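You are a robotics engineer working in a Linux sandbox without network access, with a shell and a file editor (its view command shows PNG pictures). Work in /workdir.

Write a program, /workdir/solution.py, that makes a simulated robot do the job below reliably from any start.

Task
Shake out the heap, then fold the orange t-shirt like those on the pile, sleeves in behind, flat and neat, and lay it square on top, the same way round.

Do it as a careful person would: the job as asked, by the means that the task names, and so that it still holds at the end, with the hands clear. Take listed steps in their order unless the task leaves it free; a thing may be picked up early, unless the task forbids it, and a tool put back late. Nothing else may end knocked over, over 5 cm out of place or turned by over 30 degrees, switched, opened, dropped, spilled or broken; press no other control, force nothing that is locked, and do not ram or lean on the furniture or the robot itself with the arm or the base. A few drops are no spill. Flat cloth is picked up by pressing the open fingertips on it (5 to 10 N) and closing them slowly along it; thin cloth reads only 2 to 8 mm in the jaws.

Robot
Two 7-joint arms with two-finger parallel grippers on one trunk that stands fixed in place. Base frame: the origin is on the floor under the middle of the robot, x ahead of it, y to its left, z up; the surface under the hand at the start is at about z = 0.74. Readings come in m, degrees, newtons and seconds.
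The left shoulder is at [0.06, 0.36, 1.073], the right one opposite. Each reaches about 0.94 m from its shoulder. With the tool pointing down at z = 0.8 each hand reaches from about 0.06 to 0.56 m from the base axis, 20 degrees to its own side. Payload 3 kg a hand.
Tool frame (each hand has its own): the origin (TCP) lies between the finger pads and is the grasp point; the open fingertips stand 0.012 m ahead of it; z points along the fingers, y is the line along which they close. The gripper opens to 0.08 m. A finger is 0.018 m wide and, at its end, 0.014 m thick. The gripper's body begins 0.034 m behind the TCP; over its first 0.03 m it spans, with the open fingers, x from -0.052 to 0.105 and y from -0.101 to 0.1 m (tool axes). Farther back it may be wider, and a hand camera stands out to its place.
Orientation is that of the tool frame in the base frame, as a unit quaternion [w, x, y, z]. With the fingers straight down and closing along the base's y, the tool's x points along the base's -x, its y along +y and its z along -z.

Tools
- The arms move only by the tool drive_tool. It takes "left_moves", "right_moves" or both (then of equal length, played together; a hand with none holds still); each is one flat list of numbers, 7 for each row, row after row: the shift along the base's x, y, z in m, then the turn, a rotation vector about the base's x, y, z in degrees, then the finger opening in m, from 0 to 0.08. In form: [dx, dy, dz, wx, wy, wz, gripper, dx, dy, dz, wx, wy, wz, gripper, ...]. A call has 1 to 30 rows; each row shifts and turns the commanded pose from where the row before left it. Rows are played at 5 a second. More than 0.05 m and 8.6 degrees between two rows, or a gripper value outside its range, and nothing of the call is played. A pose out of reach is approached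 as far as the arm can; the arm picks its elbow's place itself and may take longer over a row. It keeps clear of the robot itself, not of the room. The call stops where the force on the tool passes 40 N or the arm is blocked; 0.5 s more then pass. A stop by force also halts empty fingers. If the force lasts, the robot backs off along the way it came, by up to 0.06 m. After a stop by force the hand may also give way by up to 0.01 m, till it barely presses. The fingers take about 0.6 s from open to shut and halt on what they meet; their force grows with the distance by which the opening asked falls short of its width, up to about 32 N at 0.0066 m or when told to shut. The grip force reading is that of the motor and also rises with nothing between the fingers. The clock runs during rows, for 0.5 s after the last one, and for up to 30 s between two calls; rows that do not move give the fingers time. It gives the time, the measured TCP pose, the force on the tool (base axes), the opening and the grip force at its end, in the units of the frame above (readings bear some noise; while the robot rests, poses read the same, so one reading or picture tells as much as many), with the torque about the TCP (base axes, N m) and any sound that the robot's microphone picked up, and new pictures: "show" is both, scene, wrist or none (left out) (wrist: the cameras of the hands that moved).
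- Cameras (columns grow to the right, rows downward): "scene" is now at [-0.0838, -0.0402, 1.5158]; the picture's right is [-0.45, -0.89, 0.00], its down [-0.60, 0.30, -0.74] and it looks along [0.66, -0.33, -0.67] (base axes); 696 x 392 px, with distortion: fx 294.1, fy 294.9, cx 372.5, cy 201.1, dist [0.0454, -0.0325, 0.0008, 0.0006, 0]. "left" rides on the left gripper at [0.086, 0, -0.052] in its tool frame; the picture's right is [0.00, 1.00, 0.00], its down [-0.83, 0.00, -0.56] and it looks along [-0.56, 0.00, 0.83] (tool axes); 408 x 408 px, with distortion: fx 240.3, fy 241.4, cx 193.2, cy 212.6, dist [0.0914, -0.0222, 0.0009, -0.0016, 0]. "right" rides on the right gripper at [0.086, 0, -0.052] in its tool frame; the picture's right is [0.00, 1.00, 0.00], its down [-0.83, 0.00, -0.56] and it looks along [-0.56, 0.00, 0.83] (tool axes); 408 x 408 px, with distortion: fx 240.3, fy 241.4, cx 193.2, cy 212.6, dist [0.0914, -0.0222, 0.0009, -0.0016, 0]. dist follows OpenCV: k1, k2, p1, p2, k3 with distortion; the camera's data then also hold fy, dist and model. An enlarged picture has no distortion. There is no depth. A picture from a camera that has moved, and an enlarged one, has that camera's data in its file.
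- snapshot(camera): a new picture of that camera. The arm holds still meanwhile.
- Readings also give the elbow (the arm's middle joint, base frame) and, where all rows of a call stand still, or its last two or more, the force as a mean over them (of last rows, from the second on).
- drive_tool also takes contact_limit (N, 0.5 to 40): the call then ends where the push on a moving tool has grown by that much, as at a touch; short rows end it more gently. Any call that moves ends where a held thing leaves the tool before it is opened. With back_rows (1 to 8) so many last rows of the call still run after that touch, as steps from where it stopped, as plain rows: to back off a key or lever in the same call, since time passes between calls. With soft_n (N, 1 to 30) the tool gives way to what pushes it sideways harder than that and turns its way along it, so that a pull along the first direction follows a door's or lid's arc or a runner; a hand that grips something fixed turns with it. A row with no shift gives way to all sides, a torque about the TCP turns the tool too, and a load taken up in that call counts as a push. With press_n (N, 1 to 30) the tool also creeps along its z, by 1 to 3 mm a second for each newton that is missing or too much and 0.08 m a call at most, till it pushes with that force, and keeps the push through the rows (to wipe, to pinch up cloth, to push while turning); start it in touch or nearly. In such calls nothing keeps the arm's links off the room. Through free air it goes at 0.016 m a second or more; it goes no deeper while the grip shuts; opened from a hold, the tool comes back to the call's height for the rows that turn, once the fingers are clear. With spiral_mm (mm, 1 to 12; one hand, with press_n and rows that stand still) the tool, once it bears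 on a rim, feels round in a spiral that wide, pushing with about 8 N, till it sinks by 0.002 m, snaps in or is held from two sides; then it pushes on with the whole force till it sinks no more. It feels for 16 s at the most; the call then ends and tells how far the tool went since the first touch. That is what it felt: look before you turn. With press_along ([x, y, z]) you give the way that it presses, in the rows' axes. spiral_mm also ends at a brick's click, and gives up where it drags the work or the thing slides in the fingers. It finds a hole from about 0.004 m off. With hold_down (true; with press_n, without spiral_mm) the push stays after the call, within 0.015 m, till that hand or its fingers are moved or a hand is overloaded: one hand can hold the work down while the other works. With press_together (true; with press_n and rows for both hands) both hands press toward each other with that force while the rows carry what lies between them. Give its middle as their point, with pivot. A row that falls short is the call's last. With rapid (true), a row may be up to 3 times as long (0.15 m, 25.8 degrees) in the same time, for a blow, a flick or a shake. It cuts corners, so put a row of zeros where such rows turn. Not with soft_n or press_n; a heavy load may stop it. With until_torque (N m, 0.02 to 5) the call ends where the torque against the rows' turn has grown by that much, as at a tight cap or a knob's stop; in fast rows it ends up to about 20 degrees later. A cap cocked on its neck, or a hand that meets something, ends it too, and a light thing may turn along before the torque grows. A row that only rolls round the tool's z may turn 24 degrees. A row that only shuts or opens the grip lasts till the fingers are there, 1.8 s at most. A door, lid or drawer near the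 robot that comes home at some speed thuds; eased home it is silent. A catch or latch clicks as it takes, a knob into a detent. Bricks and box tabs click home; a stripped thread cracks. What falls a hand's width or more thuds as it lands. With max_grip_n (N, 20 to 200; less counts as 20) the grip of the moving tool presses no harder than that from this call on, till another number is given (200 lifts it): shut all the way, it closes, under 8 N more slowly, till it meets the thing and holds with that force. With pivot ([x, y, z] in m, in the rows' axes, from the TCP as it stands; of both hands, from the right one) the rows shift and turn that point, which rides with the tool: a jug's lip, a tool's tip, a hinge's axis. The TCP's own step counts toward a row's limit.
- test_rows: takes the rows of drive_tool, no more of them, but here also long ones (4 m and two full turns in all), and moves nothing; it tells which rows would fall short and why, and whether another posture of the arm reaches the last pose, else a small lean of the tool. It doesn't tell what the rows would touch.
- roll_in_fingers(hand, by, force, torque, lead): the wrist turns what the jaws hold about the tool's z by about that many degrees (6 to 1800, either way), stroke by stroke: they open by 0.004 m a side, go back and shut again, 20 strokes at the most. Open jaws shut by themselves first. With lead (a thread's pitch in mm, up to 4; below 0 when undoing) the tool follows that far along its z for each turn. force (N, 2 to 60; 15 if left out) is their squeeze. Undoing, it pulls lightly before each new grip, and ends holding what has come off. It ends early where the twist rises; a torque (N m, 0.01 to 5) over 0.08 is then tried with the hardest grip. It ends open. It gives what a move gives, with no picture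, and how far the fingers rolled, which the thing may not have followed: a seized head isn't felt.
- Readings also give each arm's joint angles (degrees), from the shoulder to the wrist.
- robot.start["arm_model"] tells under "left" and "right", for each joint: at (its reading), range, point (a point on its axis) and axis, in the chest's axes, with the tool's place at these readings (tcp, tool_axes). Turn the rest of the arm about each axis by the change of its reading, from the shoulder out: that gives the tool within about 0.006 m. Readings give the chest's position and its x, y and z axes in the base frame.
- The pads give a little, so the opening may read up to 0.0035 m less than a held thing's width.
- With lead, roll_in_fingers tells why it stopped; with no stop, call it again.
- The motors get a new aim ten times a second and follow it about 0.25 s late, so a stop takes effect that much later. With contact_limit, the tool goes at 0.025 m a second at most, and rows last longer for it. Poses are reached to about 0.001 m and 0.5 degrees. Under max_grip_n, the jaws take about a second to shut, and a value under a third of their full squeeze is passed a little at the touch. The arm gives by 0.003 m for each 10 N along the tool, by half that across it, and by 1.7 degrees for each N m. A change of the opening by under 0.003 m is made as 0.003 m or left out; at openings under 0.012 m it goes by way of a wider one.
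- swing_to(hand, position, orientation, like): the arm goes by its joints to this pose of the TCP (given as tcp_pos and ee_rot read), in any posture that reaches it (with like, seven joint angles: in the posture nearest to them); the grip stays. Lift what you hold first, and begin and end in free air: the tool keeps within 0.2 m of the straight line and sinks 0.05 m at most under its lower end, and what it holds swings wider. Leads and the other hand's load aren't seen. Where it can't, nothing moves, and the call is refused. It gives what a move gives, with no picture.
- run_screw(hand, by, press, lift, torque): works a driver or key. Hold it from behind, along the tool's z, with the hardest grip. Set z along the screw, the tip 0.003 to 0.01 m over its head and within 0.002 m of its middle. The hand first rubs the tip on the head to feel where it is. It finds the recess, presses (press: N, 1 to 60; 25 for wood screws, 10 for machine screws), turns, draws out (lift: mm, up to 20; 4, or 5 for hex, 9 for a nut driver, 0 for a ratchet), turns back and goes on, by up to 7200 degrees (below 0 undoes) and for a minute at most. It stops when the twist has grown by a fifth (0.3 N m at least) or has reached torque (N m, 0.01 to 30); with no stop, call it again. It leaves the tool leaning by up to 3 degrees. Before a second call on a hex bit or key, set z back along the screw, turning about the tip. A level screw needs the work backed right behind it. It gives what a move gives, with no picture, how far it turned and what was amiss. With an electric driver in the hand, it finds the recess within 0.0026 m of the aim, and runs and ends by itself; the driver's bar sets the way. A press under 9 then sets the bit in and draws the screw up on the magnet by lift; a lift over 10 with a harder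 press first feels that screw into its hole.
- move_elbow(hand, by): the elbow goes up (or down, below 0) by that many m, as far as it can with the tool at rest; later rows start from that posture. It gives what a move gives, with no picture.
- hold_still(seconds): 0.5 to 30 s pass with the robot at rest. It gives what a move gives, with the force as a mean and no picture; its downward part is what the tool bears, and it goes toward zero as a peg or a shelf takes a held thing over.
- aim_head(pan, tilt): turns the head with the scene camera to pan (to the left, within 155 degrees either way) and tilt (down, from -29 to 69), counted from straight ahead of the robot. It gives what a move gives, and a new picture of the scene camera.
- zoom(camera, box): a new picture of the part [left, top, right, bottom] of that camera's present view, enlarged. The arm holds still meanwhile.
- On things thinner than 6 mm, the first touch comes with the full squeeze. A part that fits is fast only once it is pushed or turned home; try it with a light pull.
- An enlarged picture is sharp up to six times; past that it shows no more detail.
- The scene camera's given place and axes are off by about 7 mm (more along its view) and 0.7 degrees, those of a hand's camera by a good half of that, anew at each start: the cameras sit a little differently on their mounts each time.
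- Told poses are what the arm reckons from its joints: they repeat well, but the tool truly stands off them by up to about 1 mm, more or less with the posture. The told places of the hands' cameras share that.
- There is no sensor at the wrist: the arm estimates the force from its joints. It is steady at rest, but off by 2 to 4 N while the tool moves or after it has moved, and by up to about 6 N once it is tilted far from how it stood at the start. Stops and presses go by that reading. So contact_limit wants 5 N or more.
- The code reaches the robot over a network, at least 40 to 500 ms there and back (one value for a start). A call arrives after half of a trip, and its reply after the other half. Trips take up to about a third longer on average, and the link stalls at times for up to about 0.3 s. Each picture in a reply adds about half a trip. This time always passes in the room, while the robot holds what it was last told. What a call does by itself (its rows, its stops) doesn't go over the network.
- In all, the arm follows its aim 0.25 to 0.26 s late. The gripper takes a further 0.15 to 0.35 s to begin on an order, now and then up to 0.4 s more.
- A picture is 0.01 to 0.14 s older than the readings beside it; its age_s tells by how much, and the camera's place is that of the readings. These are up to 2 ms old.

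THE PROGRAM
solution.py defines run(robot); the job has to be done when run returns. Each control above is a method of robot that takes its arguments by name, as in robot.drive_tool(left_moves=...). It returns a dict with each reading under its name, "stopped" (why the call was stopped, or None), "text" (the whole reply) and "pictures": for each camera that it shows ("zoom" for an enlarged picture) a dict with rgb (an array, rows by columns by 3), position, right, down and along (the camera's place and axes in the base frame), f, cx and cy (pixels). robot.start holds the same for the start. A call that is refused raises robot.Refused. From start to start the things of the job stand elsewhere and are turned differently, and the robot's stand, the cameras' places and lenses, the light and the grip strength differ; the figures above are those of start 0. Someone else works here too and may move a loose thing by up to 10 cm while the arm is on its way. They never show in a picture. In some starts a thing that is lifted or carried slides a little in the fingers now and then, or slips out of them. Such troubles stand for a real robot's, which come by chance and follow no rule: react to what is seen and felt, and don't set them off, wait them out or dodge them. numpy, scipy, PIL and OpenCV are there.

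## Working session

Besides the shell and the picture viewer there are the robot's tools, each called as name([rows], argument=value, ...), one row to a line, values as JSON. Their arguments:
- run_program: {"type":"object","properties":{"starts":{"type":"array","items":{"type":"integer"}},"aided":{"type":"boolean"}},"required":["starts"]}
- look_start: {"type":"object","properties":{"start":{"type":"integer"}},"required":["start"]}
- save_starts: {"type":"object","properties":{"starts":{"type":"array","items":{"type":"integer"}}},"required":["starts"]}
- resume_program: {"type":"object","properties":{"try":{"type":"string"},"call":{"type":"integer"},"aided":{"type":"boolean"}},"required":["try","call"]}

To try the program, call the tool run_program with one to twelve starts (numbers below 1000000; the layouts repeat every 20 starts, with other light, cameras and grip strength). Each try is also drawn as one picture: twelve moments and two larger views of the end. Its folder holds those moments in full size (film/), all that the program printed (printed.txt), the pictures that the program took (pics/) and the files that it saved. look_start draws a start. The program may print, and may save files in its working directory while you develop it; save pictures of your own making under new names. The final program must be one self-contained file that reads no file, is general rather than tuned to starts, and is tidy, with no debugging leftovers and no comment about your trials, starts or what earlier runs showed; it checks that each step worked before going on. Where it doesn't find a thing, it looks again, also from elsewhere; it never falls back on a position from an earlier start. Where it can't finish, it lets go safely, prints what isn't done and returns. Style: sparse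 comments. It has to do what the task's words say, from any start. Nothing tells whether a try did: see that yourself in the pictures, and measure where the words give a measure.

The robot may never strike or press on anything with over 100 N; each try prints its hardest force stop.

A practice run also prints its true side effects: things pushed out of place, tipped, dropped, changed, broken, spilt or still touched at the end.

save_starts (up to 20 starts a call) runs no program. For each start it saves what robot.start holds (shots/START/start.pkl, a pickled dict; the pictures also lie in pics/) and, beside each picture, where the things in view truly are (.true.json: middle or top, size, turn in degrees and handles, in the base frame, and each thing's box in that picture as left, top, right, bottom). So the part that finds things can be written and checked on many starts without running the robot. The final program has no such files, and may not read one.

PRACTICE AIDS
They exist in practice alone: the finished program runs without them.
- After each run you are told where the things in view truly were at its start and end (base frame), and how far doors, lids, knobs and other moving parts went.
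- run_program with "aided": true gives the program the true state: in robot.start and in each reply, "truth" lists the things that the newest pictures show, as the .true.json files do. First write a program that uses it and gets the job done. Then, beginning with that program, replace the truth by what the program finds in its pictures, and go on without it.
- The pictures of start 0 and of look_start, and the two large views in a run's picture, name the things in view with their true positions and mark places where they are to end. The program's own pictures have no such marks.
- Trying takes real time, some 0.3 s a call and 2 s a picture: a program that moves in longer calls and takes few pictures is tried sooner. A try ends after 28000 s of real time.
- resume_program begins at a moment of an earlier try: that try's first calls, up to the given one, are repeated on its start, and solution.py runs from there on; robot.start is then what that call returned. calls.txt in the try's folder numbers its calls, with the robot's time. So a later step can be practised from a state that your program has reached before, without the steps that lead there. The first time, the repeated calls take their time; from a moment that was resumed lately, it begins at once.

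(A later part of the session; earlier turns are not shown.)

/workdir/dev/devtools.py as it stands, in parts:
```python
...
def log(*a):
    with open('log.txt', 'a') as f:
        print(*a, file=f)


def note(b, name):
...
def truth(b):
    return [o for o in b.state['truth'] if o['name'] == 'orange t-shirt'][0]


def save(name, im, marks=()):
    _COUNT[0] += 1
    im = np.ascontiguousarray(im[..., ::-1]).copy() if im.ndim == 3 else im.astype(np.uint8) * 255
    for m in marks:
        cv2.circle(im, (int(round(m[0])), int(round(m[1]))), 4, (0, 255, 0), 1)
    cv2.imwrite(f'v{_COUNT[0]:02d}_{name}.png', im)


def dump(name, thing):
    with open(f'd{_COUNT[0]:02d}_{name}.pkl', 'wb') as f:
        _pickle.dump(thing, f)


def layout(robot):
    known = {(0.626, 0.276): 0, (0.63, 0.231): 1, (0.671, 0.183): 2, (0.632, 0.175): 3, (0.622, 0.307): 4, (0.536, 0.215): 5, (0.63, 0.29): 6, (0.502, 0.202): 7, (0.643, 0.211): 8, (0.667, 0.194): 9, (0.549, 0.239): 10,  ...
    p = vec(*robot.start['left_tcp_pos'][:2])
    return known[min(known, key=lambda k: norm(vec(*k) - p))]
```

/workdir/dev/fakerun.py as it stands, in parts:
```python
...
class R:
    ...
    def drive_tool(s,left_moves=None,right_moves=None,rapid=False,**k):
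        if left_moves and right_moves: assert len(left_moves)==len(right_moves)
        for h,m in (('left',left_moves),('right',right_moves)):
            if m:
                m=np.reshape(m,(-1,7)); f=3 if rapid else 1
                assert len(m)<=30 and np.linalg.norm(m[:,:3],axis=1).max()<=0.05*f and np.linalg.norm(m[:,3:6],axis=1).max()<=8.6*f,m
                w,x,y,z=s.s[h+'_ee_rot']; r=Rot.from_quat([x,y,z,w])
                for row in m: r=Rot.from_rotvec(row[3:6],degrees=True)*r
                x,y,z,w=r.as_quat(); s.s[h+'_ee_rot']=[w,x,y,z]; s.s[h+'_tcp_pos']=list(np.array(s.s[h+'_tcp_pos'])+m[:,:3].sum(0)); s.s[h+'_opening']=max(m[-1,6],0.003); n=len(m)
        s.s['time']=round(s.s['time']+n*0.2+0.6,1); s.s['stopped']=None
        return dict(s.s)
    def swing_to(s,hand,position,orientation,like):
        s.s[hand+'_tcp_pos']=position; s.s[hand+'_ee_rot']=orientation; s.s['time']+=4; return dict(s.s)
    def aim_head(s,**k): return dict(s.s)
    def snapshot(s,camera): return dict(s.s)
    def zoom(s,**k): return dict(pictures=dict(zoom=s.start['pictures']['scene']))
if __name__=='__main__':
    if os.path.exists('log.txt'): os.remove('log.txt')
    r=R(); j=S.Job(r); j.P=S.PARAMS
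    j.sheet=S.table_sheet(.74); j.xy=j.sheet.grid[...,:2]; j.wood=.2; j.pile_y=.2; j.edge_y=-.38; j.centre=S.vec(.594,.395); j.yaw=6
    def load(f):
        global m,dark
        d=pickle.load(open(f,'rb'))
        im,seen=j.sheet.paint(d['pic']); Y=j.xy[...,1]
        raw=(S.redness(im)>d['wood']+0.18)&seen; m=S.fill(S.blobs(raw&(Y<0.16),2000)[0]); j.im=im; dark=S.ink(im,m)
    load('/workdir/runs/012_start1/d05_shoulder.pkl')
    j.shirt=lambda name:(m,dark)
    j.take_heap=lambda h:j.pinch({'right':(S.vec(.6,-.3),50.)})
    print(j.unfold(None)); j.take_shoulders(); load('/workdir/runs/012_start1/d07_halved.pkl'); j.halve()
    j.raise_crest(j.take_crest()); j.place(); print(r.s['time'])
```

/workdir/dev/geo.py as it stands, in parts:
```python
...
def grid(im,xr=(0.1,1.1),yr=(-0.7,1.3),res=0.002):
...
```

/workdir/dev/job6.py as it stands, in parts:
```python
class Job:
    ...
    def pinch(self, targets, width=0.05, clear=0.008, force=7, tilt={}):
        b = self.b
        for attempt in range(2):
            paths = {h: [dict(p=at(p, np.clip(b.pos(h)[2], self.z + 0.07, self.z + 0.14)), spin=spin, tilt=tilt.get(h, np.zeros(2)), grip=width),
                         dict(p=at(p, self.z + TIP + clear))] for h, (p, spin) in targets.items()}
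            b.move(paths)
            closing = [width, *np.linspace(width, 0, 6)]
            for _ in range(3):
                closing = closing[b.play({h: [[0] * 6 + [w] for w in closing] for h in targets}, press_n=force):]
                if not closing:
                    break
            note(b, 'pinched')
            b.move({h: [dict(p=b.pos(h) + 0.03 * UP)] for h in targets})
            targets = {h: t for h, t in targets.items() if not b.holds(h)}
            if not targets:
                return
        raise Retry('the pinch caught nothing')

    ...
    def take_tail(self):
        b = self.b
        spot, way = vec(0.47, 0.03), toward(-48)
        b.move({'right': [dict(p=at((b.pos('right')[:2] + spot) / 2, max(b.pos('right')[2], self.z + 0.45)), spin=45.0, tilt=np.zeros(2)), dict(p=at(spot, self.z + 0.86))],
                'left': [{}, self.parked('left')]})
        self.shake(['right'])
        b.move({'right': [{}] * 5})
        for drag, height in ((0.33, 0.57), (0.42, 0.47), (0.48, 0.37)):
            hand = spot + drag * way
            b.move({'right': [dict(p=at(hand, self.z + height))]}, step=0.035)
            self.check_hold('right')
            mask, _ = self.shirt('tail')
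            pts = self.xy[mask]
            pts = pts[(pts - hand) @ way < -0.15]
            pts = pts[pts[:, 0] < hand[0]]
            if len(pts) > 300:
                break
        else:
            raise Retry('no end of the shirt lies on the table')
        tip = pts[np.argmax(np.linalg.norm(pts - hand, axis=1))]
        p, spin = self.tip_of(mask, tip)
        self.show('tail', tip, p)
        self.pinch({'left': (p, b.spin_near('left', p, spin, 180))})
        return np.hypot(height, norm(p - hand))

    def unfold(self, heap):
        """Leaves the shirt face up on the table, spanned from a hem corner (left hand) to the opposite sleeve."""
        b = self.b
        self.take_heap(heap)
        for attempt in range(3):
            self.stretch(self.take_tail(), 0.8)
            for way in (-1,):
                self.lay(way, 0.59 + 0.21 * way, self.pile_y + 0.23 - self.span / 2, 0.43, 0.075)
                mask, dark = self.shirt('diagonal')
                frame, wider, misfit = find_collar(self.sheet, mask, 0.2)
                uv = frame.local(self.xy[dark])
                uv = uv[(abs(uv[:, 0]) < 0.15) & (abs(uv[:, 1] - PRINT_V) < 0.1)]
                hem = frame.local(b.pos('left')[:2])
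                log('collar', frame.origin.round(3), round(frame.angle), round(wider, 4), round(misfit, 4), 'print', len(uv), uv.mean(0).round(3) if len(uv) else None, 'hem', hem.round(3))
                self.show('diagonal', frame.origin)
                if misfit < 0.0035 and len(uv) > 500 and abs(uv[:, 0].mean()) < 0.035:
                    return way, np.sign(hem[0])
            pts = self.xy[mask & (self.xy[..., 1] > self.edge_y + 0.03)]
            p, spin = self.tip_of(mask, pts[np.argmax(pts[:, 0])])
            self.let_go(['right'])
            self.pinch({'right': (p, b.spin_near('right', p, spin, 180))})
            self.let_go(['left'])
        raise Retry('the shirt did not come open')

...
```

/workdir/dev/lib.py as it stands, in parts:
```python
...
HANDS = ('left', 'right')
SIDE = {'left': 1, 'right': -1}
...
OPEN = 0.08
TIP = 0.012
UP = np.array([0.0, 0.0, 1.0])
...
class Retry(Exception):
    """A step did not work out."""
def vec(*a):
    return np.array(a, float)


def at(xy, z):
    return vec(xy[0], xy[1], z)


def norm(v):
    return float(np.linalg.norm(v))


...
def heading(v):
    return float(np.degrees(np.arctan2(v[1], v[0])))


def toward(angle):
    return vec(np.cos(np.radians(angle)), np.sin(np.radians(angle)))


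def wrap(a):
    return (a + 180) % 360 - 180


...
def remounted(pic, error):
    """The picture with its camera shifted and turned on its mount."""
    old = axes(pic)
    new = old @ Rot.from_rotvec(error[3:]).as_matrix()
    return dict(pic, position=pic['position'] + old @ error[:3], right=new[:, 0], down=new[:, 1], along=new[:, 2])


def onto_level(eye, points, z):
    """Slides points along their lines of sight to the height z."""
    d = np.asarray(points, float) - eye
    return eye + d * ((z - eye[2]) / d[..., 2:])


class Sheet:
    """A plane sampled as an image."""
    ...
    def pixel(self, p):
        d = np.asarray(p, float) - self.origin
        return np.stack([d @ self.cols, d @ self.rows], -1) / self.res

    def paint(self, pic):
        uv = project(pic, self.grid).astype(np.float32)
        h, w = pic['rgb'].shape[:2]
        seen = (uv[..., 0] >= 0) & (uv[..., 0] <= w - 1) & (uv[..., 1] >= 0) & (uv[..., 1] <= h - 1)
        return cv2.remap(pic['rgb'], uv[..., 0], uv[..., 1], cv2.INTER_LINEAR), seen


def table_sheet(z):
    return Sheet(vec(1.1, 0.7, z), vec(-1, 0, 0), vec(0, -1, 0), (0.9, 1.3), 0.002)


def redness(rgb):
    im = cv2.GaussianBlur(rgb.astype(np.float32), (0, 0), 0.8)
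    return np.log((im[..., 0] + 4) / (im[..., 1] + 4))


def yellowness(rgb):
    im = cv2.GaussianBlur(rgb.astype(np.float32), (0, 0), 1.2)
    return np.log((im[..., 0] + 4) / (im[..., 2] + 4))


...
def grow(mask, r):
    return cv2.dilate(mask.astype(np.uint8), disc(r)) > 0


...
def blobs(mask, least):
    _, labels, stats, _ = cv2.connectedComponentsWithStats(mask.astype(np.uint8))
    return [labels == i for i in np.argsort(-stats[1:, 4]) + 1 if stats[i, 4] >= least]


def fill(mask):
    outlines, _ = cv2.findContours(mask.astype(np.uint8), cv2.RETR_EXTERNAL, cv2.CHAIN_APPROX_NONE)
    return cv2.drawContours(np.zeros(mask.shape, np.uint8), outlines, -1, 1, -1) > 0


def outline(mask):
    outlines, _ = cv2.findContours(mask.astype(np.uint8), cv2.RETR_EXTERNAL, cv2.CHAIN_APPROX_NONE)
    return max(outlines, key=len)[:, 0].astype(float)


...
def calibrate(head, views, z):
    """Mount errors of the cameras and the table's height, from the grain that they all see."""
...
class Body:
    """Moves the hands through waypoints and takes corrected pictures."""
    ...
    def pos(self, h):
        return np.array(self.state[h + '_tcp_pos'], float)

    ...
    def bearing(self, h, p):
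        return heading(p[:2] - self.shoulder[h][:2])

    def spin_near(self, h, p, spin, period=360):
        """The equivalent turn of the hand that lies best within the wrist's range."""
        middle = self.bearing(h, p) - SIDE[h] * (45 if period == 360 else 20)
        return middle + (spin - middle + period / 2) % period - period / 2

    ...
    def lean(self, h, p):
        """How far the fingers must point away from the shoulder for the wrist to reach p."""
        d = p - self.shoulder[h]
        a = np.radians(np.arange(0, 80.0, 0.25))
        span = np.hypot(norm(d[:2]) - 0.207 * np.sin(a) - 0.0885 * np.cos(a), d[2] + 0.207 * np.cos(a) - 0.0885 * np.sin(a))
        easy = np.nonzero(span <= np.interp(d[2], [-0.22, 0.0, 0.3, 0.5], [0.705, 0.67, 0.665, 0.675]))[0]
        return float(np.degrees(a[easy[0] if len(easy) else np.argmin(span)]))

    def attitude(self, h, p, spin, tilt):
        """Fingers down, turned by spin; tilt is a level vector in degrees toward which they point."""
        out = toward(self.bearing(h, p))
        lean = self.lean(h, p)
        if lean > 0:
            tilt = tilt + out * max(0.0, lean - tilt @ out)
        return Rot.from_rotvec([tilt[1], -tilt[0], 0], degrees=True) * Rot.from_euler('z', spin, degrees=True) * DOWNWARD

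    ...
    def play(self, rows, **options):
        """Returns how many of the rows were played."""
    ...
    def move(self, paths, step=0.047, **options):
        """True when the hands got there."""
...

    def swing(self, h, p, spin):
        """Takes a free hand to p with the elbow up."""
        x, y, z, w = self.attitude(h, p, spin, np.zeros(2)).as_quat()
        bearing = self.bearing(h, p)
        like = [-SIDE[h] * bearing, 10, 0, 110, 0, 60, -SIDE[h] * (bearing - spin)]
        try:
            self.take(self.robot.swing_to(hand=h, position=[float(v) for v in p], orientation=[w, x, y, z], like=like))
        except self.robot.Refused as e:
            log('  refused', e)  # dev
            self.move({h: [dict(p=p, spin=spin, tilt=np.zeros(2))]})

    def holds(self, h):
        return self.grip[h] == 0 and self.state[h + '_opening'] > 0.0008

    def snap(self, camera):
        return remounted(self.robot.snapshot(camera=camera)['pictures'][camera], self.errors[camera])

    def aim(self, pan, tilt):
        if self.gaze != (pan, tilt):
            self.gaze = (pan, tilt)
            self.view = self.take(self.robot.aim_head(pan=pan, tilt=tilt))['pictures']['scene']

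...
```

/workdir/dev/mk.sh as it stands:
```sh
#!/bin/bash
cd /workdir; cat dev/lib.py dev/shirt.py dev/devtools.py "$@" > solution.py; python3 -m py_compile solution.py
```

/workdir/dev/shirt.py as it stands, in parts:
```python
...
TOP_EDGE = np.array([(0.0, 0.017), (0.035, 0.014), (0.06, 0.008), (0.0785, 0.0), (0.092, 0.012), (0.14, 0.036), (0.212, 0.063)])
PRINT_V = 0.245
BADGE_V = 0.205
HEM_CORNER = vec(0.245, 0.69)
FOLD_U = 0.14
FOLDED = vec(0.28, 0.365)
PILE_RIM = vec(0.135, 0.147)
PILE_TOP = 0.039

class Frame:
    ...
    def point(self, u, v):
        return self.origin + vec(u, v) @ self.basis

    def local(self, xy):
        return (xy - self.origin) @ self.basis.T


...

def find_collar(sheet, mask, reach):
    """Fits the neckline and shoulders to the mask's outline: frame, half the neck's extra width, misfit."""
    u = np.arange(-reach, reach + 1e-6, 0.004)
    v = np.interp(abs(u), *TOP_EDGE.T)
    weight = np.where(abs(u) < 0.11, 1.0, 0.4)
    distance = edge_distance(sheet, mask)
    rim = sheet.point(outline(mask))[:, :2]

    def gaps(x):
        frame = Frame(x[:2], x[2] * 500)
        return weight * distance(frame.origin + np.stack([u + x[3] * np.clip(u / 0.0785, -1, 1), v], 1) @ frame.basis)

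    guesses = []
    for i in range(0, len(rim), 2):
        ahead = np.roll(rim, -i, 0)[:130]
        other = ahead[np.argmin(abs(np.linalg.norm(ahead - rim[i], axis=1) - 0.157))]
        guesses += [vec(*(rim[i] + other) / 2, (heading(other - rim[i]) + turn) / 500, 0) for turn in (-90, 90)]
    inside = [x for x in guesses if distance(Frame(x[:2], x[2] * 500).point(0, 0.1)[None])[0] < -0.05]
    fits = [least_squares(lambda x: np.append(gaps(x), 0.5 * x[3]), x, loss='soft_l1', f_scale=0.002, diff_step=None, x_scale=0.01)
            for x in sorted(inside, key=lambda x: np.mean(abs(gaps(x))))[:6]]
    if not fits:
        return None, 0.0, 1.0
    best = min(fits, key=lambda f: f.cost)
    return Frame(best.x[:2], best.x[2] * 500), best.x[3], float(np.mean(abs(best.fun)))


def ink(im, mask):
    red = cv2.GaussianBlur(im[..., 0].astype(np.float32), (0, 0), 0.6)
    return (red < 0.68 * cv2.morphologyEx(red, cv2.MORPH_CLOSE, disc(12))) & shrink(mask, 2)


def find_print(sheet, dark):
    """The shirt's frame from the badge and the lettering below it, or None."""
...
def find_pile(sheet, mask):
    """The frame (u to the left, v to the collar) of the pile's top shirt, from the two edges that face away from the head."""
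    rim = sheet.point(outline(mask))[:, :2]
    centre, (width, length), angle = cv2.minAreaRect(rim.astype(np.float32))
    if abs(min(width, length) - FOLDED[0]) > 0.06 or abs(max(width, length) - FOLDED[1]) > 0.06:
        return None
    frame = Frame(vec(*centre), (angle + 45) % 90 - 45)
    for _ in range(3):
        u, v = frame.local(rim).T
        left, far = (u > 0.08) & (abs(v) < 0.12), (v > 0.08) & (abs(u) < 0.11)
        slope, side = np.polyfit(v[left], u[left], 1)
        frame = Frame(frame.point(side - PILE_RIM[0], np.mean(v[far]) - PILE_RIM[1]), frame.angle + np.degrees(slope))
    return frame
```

```bash
cd /workdir && python3 - <<'E'
s=open('dev/shirt.py').read()
s=s.replace("PILE_RIM = vec(0.135, 0.147)","PILE_RIM = vec(0.132, 0.147)")
s=s.replace("frame.angle + np.degrees(slope))\n    return frame","frame.angle + np.degrees(slope - PILE_TAPER))\n    return frame")
s=s.replace("PILE_TOP = 0.039","PILE_TAPER = 0.039\nPILE_TOP = 0.039")
s=s.replace("PRINT_V = 0.245\n","").replace("HEM_CORNER = vec(0.245, 0.69)\n","LENGTH = 0.685\n")
s+='''

def table_edges(sheet, im):
    """x of the table top's near edge and y of its right edge."""
    shade = cv2.GaussianBlur(np.log(im[..., :2].sum(-1) + 10.0), (0, 0), 1) + yellowness(im)
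    x, y = sheet.grid[:, 0, 0], sheet.grid[0, :, 1]
    near = np.gradient(np.median(shade[:, abs(y) < 0.2], 1)) * (abs(x - 0.36) < 0.08)
    right = np.gradient(np.median(shade[abs(x - 0.7) < 0.25], 0)) * (abs(y + 0.38) < 0.09)
    return x[np.argmin(near)] + 0.015, y[np.argmin(right)]
'''
open('dev/shirt.py','w').write(s)
E
cat > dev/job7.py <<'E'


# -------------------------------------------------------------------- job

LEVEL = np.zeros(2)
TWO_LAYERS, FOUR_LAYERS = 0.0008, 0.0053
SHOULDER = vec(0.195, 0.076)
HALF = 0.372


class Job:
    def __init__(self, robot):
        self.b = Body(robot)
        self.z = 0.74
        self.pile = None
        self.on_pile = False

    # looking

    def look_table(self):
        self.b.aim(0, 45)
        return self.b.zoom([vec(x, y, self.z) for x in (0.3, 1.0) for y in (-0.48, 0.6)])

    def survey(self):
        b = self.b
        views = [(h, b.robot.start['pictures'][h]) for h in HANDS]
        for stops in ({'left': (0.52, 0.2, -75), 'right': (0.72, -0.3, 100)}, {'left': (0.6, 0.62, -90), 'right': (0.55, -0.2, 60)}):
            b.move({h: [dict(p=vec(x, y, self.z + 0.3), spin=s)] for h, (x, y, s) in stops.items()})
            views += [(h, b.snap(h)) for h in HANDS]
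        b.move({h: [dict(p=self.berth(h), spin=0.0)] for h in HANDS})
        head = self.look_table()
        b.errors, self.z = calibrate(head, views, self.z)
        head = remounted(head, b.errors['scene'])
        dump('survey', dict(head=head, z=self.z, truth=b.state.get('truth')))  # dev
        self.sheet = table_sheet(self.z)
        self.xy = self.sheet.grid[..., :2]
        im, seen = self.sheet.paint(head)
        self.edges = vec(*table_edges(self.sheet, im))
        self.top = (self.xy > self.edges + 0.02).all(-1) & (self.xy[..., 0] < 1.0)
        self.wood = np.median(redness(im)[seen & self.top])
        for pan, tilt in ((0, 45), (25, 45), (45, 40)):
            b.aim(pan, tilt)
            if self.locate_pile(head if pan == 0 else b.snap('scene')):
                return True
        return False

    def orange(self, im, seen):
        return (redness(im) > self.wood + 0.18) & seen

    def locate_pile(self, pic):
        sheet = table_sheet(self.z + PILE_TOP)
        for mask in blobs(fill(self.orange(*sheet.paint(pic))), 15000):
            frame = find_pile(sheet, mask)
            if frame is not None and frame.origin[1] > 0.15:
                log('pile', frame.origin.round(4), round(frame.angle, 2))  # dev
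                self.pile = frame
                flat = self.sheet.pixel(onto_level(pic['position'], sheet.point(outline(mask)), self.z))
                self.pile_mask = grow(cv2.fillPoly(np.zeros(mask.shape, np.uint8), [np.int32(flat.round())], 1), 4)
                self.pile_y = min(frame.point(-FOLDED[0] / 2, v)[1] for v in (-0.18, 0.18))
                return True
        return False

    def shirt(self, name):
        """The shirt beside the pile, and its print."""
        pic = self.look_table()
        im, seen = self.sheet.paint(pic)
        found = blobs(fill(self.orange(im, seen) & ~self.pile_mask), 1000)
        self.im = im  # dev
        save(name, im)  # dev
        note(self.b, name)  # dev
        dump(name, dict(pic=pic, wood=self.wood, z=self.z, pile=self.pile_mask))  # dev
        if not found:
            raise Retry('the shirt is not in sight')
        return found[0], ink(im, found[0])

    def edge_at(self, mask, y, end):
        """x of the near (end = min) or far (max) edge of the shirt on the line y."""
        lines = [self.xy[mask & (abs(self.xy[..., 1] - y - d) < 0.002)][:, 0] for d in (-0.02, -0.01, 0, 0.01, 0.02)]
        if not all(len(line) for line in lines):
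            raise Retry('the shirt does not lie where it was laid')
        return float(np.median([end(line) for line in lines]))

    def corner(self, h, mask, score):
        """A place and turn for pinching the part of the mask that scores highest within the hand's reach."""
        xy = self.xy[mask & self.top]
        reach = np.linalg.norm(xy - self.b.shoulder[h][:2], axis=1)
        xy = xy[(reach > 0.36) & (reach < 0.83)]
        if len(xy) < 200:
            raise Retry('the shirt is out of reach')
        tip = xy[np.argmax(score(xy))]
        d = np.linalg.norm(xy - tip, axis=1)
        p, spin = xy[d < 0.03].mean(0), heading(xy[d < 0.06].mean(0) - tip)
        return p, self.b.bearing(h, p) if self.b.lean(h, at(p, self.z)) > 3 else self.b.spin_near(h, p, spin, 180)

    # handling

    def berth(self, h):
        return vec(0.45, SIDE[h] * 0.58, self.z + 0.3)

    def pinch(self, targets, width=0.05, above=0.008, force=7, least=TWO_LAYERS, tilts=None):
        """Presses the open fingertips on the cloth and closes them; returns the hands that caught too little."""
        b = self.b
        there = b.move({h: [dict(p=at(p, self.z + above + np.clip(b.pos(h)[2] - self.z, 0.06, 0.13)), spin=spin, tilt=(tilts or {}).get(h, LEVEL), grip=width),
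                            dict(p=at(p, self.z + TIP + above))] for h, (p, spin) in targets.items()})
        if not there and max(norm(b.pos(h)[:2] - p) for h, (p, _) in targets.items()) > 0.012:
            raise Retry('a hand did not get to the cloth')
        closing = [width, *np.linspace(width, 0, 6)]
        for _ in range(3):
            if closing:
                closing = closing[b.play({h: [[0] * 6 + [w] for w in closing] for h in targets}, press_n=force):]
        note(b, 'pinched')  # dev
        missed = [h for h in targets if not b.holds(h, least)]
        b.move({h: [dict(grip=width), {}, dict(p=b.pos(h) + 0.04 * UP)] if h in missed else [dict(p=b.pos(h) + 0.012 * UP)] for h in targets})
        return missed

    def take(self, targets, **how):
        if self.pinch(targets, **how):
            raise Retry('the pinch caught nothing')

    def let_go(self, hands, opening=0.05):
        b = self.b
        b.move({h: [dict(grip=opening), {}, dict(p=b.pos(h) + 0.07 * UP)] for h in hands}, step=0.025)

    def check_hold(self, hands, least=TWO_LAYERS):
        if not all(self.b.holds(h, least) for h in hands):
            raise Retry('the shirt slipped in the fingers')

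    def carry(self, *stops, step=0.047):
        there = self.b.move({h: [s[h] for s in stops] for h in stops[0]}, step=step)
        self.check_hold(stops[0])
        if not there:
            raise Retry('an arm was stopped on its way')

    def lifted(self, hands, height):
        return {h: dict(p=at(self.b.pos(h), max(self.b.pos(h)[2], self.z + height))) for h in hands}

    def shake(self, hands, size=0.09):
        rows = [[0, 0, dz, 0, 0, 0, 0] for dz in [-size, size] * 2] + [[0] * 7] * 2
        self.b.play({h: rows for h in hands}, rapid=True)
        self.check_hold(hands)

    def settle(self):
        self.b.take(self.b.robot.hold_still(seconds=1.0))

    def pair(self, x, y, height):
        """The hands side by side, the shirt spanned between them."""
        return {h: dict(p=vec(x, y + SIDE[h] * self.span / 2, self.z + height), spin=-SIDE[h] * 90.0, tilt=LEVEL) for h in HANDS}

    def abreast(self, middle, angle, height, tilts=(0, 0), lead=0.0):
        """The left hand beyond the right one in the direction angle, each tilted toward the left."""
        side = toward(angle + 90)
        return {h: dict(p=at(middle + SIDE[h] * self.span / 2 * toward(angle) + (h == 'left') * lead * side, self.z + height), spin=angle, tilt=tilt * side)
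                for h, tilt in zip(HANDS, tilts)}

    # shaking out

    def take_heap(self):
        b = self.b
        mask, dark = self.shirt('heap')
        frame, middle = find_print(self.sheet, dark), self.xy[mask].mean(0)
        b.swing('right', at(np.clip(middle, (0.5, -0.4), (0.7, 0.0)) - (0.05, 0), self.z + 0.36), 0.0, vec(-12, 0))
        im, seen = self.sheet.paint(b.snap('right'))
        red = redness(im)
        bare = seen & self.top & ~grow(mask | self.pile_mask, 15)
        close = fill(seen & (red > np.median(red[bare]) + 0.18)) & self.top & ~self.pile_mask if bare.any() else mask & seen
        if (close & mask).sum() < 0.6 * max(close.sum(), 1000):
            raise Retry('the shirt has moved')
        foot = blobs(mask & (close | ~seen), 1)[0]
        middle = self.xy[foot].mean(0)
        if frame is not None and foot.sum() * self.sheet.res ** 2 > 0.08:
            target = self.corner('right', foot, lambda xy: frame.local(xy) @ (1, -0.5))
        else:
            target = self.corner('right', foot, lambda xy: np.linalg.norm(xy - middle, axis=1))
        save('wrist', im, [self.sheet.pixel(at(target[0], self.z))])  # dev
        self.take({'right': target})

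    def take_tail(self):
        """Shakes the shirt from the right hand and takes its lowest end with the left; returns the span between them."""
        b = self.b
        spot, way = vec(self.edges[0] + 0.12, self.pile_y - 0.18), toward(-48)
        self.carry({'right': dict(p=at((b.pos('right')[:2] + spot) / 2, self.z + 0.45), spin=45.0, tilt=LEVEL)}, {'right': dict(p=at(spot, self.z + 0.86))})
        self.shake(['right'])
        self.settle()
        for drag, height in ((0.33, 0.57), (0.42, 0.47), (0.48, 0.37), (0.52, 0.25)):
            hand = spot + drag * way
            self.carry({'right': dict(p=at(hand, self.z + height))}, step=0.035)
            mask, _ = self.shirt('tail')
            if (mask & self.top & ((self.xy - hand) @ way < -0.15) & (self.xy[..., 0] < hand[0])).sum() > 300:
                p, spin = self.corner('left', mask, lambda xy: np.linalg.norm(xy - hand, axis=1) * ((xy - hand) @ way < -0.15) * (xy[:, 0] < hand[0]))
                self.take({'left': (p, spin)})
                return np.hypot(height, norm(p - hand))
        raise Retry('no end of the shirt lies on the table')

    def spread(self, span, x=0.6, y=-0.06, height=0.64):
        """Shakes the shirt between both hands and parts them until its upper edge is nearly straight."""
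        b = self.b
        self.span = span
        self.carry(self.lifted(HANDS, 0.25), self.pair(x, y, height))
        b.aim(0, 28)
        sheet = Sheet(vec(x, y + 0.5, self.z + height + 0.06), -UP, vec(0, -1, 0), (0.7, 1.0), 0.002)
        for k in range(4):
            if k == 1:
                self.shake(HANDS)
            cloth = self.orange(*sheet.paint(b.zoom(sheet.point([[40, 0], [460, 0], [40, 350], [460, 350]]))))
            w = int(self.span * 0.3 / sheet.res)
            sag = np.argmax(cloth[:, 250 - w:250 + w], 0).max() * sheet.res - 0.06
            log('span', round(self.span, 3), 'sag', round(sag, 3))  # dev
            if k and (sag < 0.03 or k == 3 or self.span >= 0.8):
                break
            if sag >= 0.03:
                self.span = min(0.8, np.hypot(self.span, 2.25 * sag) + 0.004)
                self.carry(self.pair(x, y, height), step=0.015)

    def lay(self, y):
        """Drags the hanging shirt onto the table, toward the robot."""
        x = self.edges[0] + 0.03
        if self.b.pos('left')[2] < self.z + 0.3:
            self.carry(self.pair(0.55, y, 0.53))
        self.carry(self.pair(x + 0.4, y, 0.53))
        self.carry(self.pair(x + 0.4, y, 0.45), self.pair(x, y, 0.075), step=0.035)
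        return self.shirt('diagonal')

    def lies_open(self, mask, dark):
        """True when the shirt lies face up with its collar to the far right."""
        frame, _, misfit = find_collar(self.sheet, mask)
        if frame is None:
            return False
        badge = np.linalg.norm(frame.local(self.xy[dark]) - (0, BADGE_V), axis=1) < 0.06
        log('collar', frame.origin.round(3), round(frame.angle), round(misfit, 4), 'badge', badge.sum())  # dev
        return misfit < 0.0035 and abs(wrap(frame.angle - 135)) < 25 and badge.sum() > 250

    def shake_out(self):
        """Leaves the shirt spread face up; the other sleeve is taken as long as it shows the wrong side."""
        b = self.b
        self.take_heap()
        for _ in range(4):
            self.spread(self.take_tail())
            if self.lies_open(*self.lay(self.pile_y + 0.23 - self.span / 2)):
                self.let_go(HANDS, 0.06)
                return
            mask, _ = self.lay(self.edges[1] - 0.06 + self.span / 2)
            self.let_go(['right'])
            self.take({'right': self.corner('right', mask, lambda xy: xy[:, 0])})
            self.let_go(['left'])
            b.swing('left', self.berth('left'), 0.0)
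        raise Retry('the shirt did not come open')

    # folding

    def take_shoulders(self):
        b = self.b
        b.swing('right', vec(0.42, -0.55, self.z + 0.2), 0.0)
        frame, wider, misfit = find_collar(self.sheet, self.shirt('shoulder')[0])
        if misfit > 0.004:
            raise Retry('the shoulders do not lie flat')
        log('collar', frame.origin.round(3), round(frame.angle), round(wider, 4), round(misfit, 4))  # dev
        targets = {h: (frame.point(-SIDE[h] * (SHOULDER[0] + wider), SHOULDER[1]), frame.angle % 360 - 180 - SIDE[h] * 90) for h in HANDS}
        b.swing('left', at(targets['left'][0] + vec(-0.03, 0.05), self.z + 0.12), targets['left'][1])
        missed = self.pinch(targets, 0.036)
        if missed:
            self.take({h: targets[h] for h in missed}, force=9)

    def lay_hem(self, y):
        """Drags the lower half onto the table, face down; returns the hem's x."""
        drop, goal, shift = LENGTH - SHOULDER[1], self.edges[0] + 0.338, 0.0
        for attempt in range(3):
            self.carry(self.lifted(HANDS, 0.2), self.pair(0.58, y, drop + 0.13))
            self.shake(HANDS)
            self.carry(self.pair(0.785, y, drop + 0.07))
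            x = goal + shift
            self.carry(self.pair(x - 0.085, y, drop - 0.035), self.pair(x - 0.18, y, drop - 0.08), self.pair(goal - 0.34, y, 0.29), step=0.03)
            mask, _ = self.shirt('hem')
            hem = self.edge_at(mask, y - FOLD_U, max)
            skew = self.edge_at(mask, y + 0.1, max) - hem
            log('hem', round(hem, 3), 'skew', round(skew, 3))  # dev
            if -0.016 < hem - goal < 0.022 and abs(skew) < 0.028:
                return hem
            shift += np.clip(goal - hem, -0.04, 0.04)
        raise Retry('the hem did not come to lie straight')

    def halve(self):
        """Lays the upper half, face up, on the lower one; returns the middle line's y and the hem's x."""
        b = self.b
        self.span = 2 * SHOULDER[0]
        y = float(np.clip(self.pile_y - 0.235, -0.035, 0.01))
        hem, high = self.lay_hem(y), 0.125
        end = hem - LENGTH + HALF + np.sqrt((HALF - SHOULDER[1] - 0.018) ** 2 - (high - 0.027) ** 2) - 0.008
        self.carry(self.pair(end - 0.1, y, 0.2), self.pair(end, y, high), step=0.03)
        for _ in range(3):
            short = HALF - (LENGTH - 0.002 - hem + self.edge_at(self.shirt('halving')[0], y - FOLD_U, min))
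            log('short', round(short, 3))  # dev
            if short < 0.005:
                break
            end += min(0.04, 1.8 * short)
            self.carry(self.pair(end, y, high), step=0.02)
        self.carry(self.pair(end, y, 0.03), self.pair(end + 0.02, y, 0.028), step=0.02)
        b.move({h: [dict(grip=0.035), {}, dict(p=b.pos(h) + vec(0.02, 0, 0.07))] for h in HANDS}, step=0.025)
        b.swing('left', vec(0.5, 0.55, self.z + 0.25), 0.0)
        b.swing('right', vec(0.4, -0.5, self.z + 0.14), 0.0)
        return y, hem

    def take_crest(self, y, hem):
        """Takes all layers at both ends of the line where the right side is to fold."""
        mask, dark = self.shirt('halved')
        frame, fold = find_print(self.sheet, dark), self.edge_at(mask, y - FOLD_U, min)
        if frame is None:
            raise Retry('the print does not show after halving')
        badge, turn = frame.point(0, BADGE_V), wrap(frame.angle - 180)
        half, skew = badge[0] + BADGE_V - fold, self.edge_at(mask, y + 0.08, min) - fold
        log('halved: fold', round(fold, 3), 'half', round(half, 3), 'by hem', round(0.683 - hem + fold, 3), 'skew', round(skew, 3), 'badge', round(badge[1] - y, 3), 'turn', round(turn, 1))  # dev
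        if abs(half - HALF) > 0.025 or abs(skew) > 0.025 or abs(badge[1] - y) > 0.03 or abs(turn) > 10:
            raise Retry('the halves do not lie square')
        slope = np.radians(turn - 2.5) / 2

        def crest(x):
            return vec(x, (y + badge[1] - 0.008) / 2 - FOLD_U - 0.003 + slope * (x - badge[0])), 0.0

        places = {'left': min(fold + HALF - 0.06, hem - 0.022), 'right': fold + 0.022}
        missed = HANDS
        for inward in (0.0, 0.008, 0.016):
            missed = self.pinch({h: crest(places[h] - SIDE[h] * inward) for h in missed}, 0.075, 0.014, 9, FOUR_LAYERS, {'right': vec(10, 0)})
            if not missed:
                return
        raise Retry('the pinch did not catch all layers')

    def hang(self):
        """Hangs the halved shirt taut by the crest, so that the right side falls behind, and finds the pile again."""
        b = self.b
        left, right = b.pos('left')[:2], b.pos('right')[:2]
        middle, self.span = (left + right) / 2, norm(left - right)
        self.carry(self.abreast(middle + (0, 0.03), 0.0, 0.15), self.abreast(middle + (0.04, 0.08), 0.0, 0.42, (-15, 15)), self.abreast(vec(0.6, -0.08), 40.0, 0.58))
        self.span += 0.016
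        self.carry(self.abreast(vec(0.6, -0.08), 40.0, 0.58))
        self.shake(HANDS, 0.07)
        self.check_hold(HANDS, FOUR_LAYERS - 0.0005)
        self.locate_pile(self.look_table())
        b.aim(0, 30)  # dev
        sheet = Sheet(at(vec(0.6, -0.08) + 0.3 * toward(40), self.z + 0.63), -UP, at(-toward(40), 0), (0.6, 0.6), 0.0015)  # dev
        save('face', sheet.paint(b.zoom(sheet.point([[0, 0], [400, 0], [0, 400], [400, 400]])))[0])  # dev
        note(b, 'face')  # dev

    def drape(self):
        """Lays the left side on the pile, the front over it, and the right side under the front."""
        b, pile = self.b, self.pile

        def over(u, v, height, *more):
            return self.abreast(pile.point(u, v - 0.161 + self.span / 2), pile.angle, PILE_TOP + height, *more)

        turn = next(u for u in np.arange(0.18, -0.3, -0.005) if norm(over(u, 0.025, 0.27)['right']['p'] - b.shoulder['right']) < 0.925)
        lead = min(0.04, 0.18 - turn)
        self.carry(over(-0.22, 0.02, 0.57, (-25, 25)), over(-0.11, 0.04, 0.53, (-25, 35)))
        self.settle()
        self.on_pile = True
        self.carry(over(-0.02, 0.04, 0.46, (-25, 40)), over(min(0.09, turn), 0.025, 0.35, (-25, 55)),
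                   over(turn, 0.025, 0.29, (-25, 65), lead), over(turn, 0.025, 0.24, (-25, 65), lead), step=0.025)
        self.carry(over(0.0, 0.012, 0.16, (-15, 45)), over(-0.12, 0.0, 0.035, (15, 30)), step=0.025)
        note(b, 'placed')  # dev
        away = at(-pile.basis[0], 0)
        b.move({h: [dict(grip=0.035), {}, dict(p=b.pos(h) + 0.05 * away + 0.005 * UP), dict(p=b.pos(h) + 0.07 * away + 0.08 * UP)] for h in HANDS}, step=0.025)
        b.swing('right', self.berth('right'), 0.0)

    def overhead(self, u, v):
        """A picture straight down on the pile from the left hand."""
        b, pile = self.b, self.pile
        b.swing('left', at(pile.point(u - 0.06, v), self.z + 0.41), pile.angle - 90, 22 * pile.basis[0])
        return b.snap('left')

    def inspect(self):
        pics = [self.overhead(u, v) for u, v in ((0, 0), (0, -0.12), (0.12, 0))]
        self.b.swing('left', vec(0.35, 0.8, self.z + 0.3), 0.0)
        report(self, pics)  # dev

    # recovery

    def set_down(self):
        """Puts whatever is held on the free part of the table and clears the hands."""
        b = self.b
        held = [h for h in HANDS if b.holds(h)][-1:]
        for h in ('right', 'left'):
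            if h not in held:
                b.move({h: [dict(grip=OPEN), {}, self.lifted([h], 0.2)[h]]})
                b.swing(h, self.berth(h), 0.0)
        for h in held:
            spot = vec(self.edges[0] + 0.24, self.pile_y - 0.3)
            b.move({h: [dict(p=at(b.pos(h), max(b.pos(h)[2], self.z + 0.3)), tilt=LEVEL), dict(p=at(spot, self.z + 0.8), spin=0.0)]})
            self.settle()
            b.move({h: [dict(p=at(spot + (0.06, 0.04), self.z + 0.45)), dict(p=at(spot + (0, -0.06), self.z + 0.25)), dict(p=at(spot + (-0.1, -0.1), self.z + 0.06))]}, step=0.035)
            self.let_go([h], OPEN)
            b.swing(h, self.berth(h), 0.0)
            self.on_pile = False

    def start_over(self):
        self.set_down()
        for v in (0.08, 0.0, -0.08):
            if self.on_pile:
                p = self.pile.point(0.0, v)
                self.b.swing('left', at(p, self.z + 0.2), 0.0)
                self.pinch({'left': (p, 0.0)}, 0.06, PILE_TOP + 0.025)
                self.set_down()
        self.on_pile = False
        self.locate_pile(self.look_table())

    def fold(self):
        self.shake_out()
        self.take_shoulders()
        self.take_crest(*self.halve())
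        self.hang()
        self.drape()
        self.inspect()
E
cat > dev/e8.py <<'E'


def report(job, pics):
    b, pile = job.b, job.pile
    b.aim(30, 45)
    sheet = Sheet(at(pile.point(0.22, 0.26), job.z + 0.052), at(-pile.basis[1], 0), at(-pile.basis[0], 0), (0.52, 0.44), 0.001)
    head = b.zoom(sheet.point([[0, 0], [440, 0], [0, 520], [440, 520]]))
    for name, pic in (('final', head), ('above', pics[0])):
        im = sheet.paint(pic)[0].copy()
        cv2.rectangle(im, (220 - 143, 260 - 186), (220 + 143, 260 + 186), (0, 255, 255), 1)
        save(name, im)
    dump('final', dict(head=head, pics=pics, z=job.z, pile=(pile.origin, pile.angle), truth=b.state.get('truth')))
    if b.state.get('truth'):
        t = truth(b)
        log('RESULT', {k: pile.local(np.array(t[k])[..., :2]).round(3).tolist() for k in ('corners', 'own_corners', 'neck')}, 'top', round(t['top_z'] - 0.779, 3))


def run(robot):
    import traceback
    job = Job(robot)
    log('layout', layout(robot))
    try:
        job.survey()
        for attempt in range(2):
            try:
                if attempt:
                    job.start_over()
                job.fold()
                return
            except Retry as why:
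                note(job.b, f'RETRY {why}')
    except Exception:
        log(traceback.format_exc())
E
python3 - <<'E'
s=open('/workdir/dev/lib.py').read()
s=s.replace('''    def swing(self, h, p, spin):
        """Takes a free hand to p with the elbow up."""
        x, y, z, w = self.attitude(h, p, spin, np.zeros(2)).as_quat()''','''    def swing(self, h, p, spin, tilt=np.zeros(2)):
        """Takes a free hand to p with the elbow up."""
        x, y, z, w = self.attitude(h, p, spin, tilt).as_quat()''')
s=s.replace("dict(p=p, spin=spin, tilt=np.zeros(2))]})","dict(p=p, spin=spin, tilt=tilt)]})")
s=s.replace('''    def holds(self, h):
        return self.grip[h] == 0 and self.state[h + '_opening'] > 0.0008''','''    def holds(self, h, least=0.0008):
        return self.grip[h] == 0 and self.state[h + '_opening'] > least''')
open('/workdir/dev/lib.py','w').write(s)
s=open('/workdir/dev/shirt.py').read()
s=s.replace("def find_collar(sheet, mask, reach):","def find_collar(sheet, mask):").replace("np.arange(-reach, reach + 1e-6, 0.004)","np.linspace(-0.2, 0.2, 101)")
open('/workdir/dev/shirt.py','w').write(s)
s=open('/workdir/dev/fakerun.py').read()
i=s.index("if __name__")
s=s[:i].replace("    def aim_head(","    def hold_still(s,**k): return dict(s.s)\n    def aim_head(").replace("max(m[-1,6],0.003)","max(m[-1,6],0.007)")+'''if __name__=='__main__':
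    if os.path.exists('log.txt'): os.remove('log.txt')
    r=R(); j=S.Job(r); D='/workdir/runs/016_start7/'
    def pic(name): 
        d=pickle.load(open(sorted(glob.glob(D+'d*_'+name+'.pkl'))[0],'rb')); return d.get('pic') or d['head']
    cur=['survey']; j.look_table=lambda: (j.b.aim(0,45), pic(cur[0]))[1]
    S.calibrate=lambda head,views,z:(j.b.errors,0.739)
    old=j.shirt
    def shirt(name):
        cur[0]={'heap':'survey'}.get(name,name); out=old(name); cur[0]='survey'; return out
    j.shirt=shirt
    views=pickle.load(open(D+'d00_survey.pkl','rb'))['views']
    j.b.snap=lambda h: views[5][1]
    print(j.survey(), j.edges, j.pile_y); j.fold(); print(r.s['time']); j.start_over(); print(r.s['time'])
'''
open('/workdir/dev/fakerun.py','w').write(s)
E
dev/mk.sh dev/job7.py dev/e8.py && python3 dev/fakerun.py; grep -v joints /tmp/fr/log.txt | grep -v truth | cut -c1-130 | grep -v '^\['
```

```text
True [ 0.351 -0.38 ] 0.182294692888427
pile [0.5864 0.334 ] 3.84
span 0.629 sag 0.57
span 0.8 sag 0.608
collar [ 0.64  -0.119] 140 0.0021 badge 991
collar [ 0.641 -0.119] 141 0.0014 0.0019
hem 0.712 skew 0.0
hem 0.712 skew 0.0
hem 0.712 skew 0.0
Traceback (most recent call last):
  File "/workdir/dev/fakerun.py", line 40, in <module>
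    print(j.survey(), j.edges, j.pile_y); j.fold(); print(r.s['time']); j.start_over(); print(r.s['time'])
                                          ~~~~~~^^
  File "/workdir/solution.py", line 926, in fold
    self.take_crest(*self.halve())
                     ~~~~~~~~~~^^
  File "/workdir/solution.py", line 806, in halve
    hem, high = self.lay_hem(y), 0.125
                ~~~~~~~~~~~~^^^
  File "/workdir/solution.py", line 799, in lay_hem
    raise Retry('the hem did not come to lie straight')
solution.Retry: the hem did not come to lie straight
```

```bash
cd /workdir; ls dev runs; cat dev/mk.sh; wc -l dev/*.py solution.py
```

```text
dev:
brief.py
chain.py
col.py
devtools.py
e1.py
e2.py
e2a.py
e3.py
e4.py
e4head.py
e5.py
e6.py
e7.py
e8.py
fake.py
fakerun.py
geo.py
job3.py
job5.py
job6.py
job7.py
lib.py
lib_old.py
meas.py
mk.sh
sheet.py
shirt.py
top.py

runs:
002_start1
003_start0
004_start0
004_start2
004_start3
004_start5
005_start0
005_start16
005_start19
005_start4
005_start5
005_start7
006_start0
006_start1
006_start10
006_start11
006_start14
006_start2
006_start3
006_start4
006_start5
006_start6
006_start7
006_start8
007_start0
007_start1
007_start2
007_start3
008_start0
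008_start1
008_start10
008_start11
008_start14
008_start2
008_start3
008_start4
008_start5
008_start6
008_start7
008_start8
009_start1
010_start1
011_start1
012_start1
012_start10
012_start3
012_start7
013_start12
014_start1
014_start10
014_start3
014_start7
015_start1
015_start10
015_start3
015_start7
016_start1
016_start10
016_start3
016_start7
#!/bin/bash
cd /workdir; cat dev/lib.py dev/shirt.py dev/devtools.py "$@" > solution.py; python3 -m py_compile solution.py
    10 dev/brief.py
    44 dev/chain.py
    16 dev/col.py
    39 dev/devtools.py
    90 dev/e1.py
   159 dev/e2.py
   186 dev/e2a.py
   357 dev/e3.py
    74 dev/e4.py
    17 dev/e4head.py
    15 dev/e5.py
    30 dev/e6.py
    23 dev/e7.py
    33 dev/e8.py
    13 dev/fake.py
    40 dev/fakerun.py
    28 dev/geo.py
   340 dev/job3.py
   294 dev/job5.py
   372 dev/job6.py
   409 dev/job7.py
   364 dev/lib.py
   360 dev/lib_old.py
     9 dev/meas.py
    15 dev/sheet.py
   117 dev/shirt.py
    16 dev/top.py
   962 solution.py
  4432 total
```

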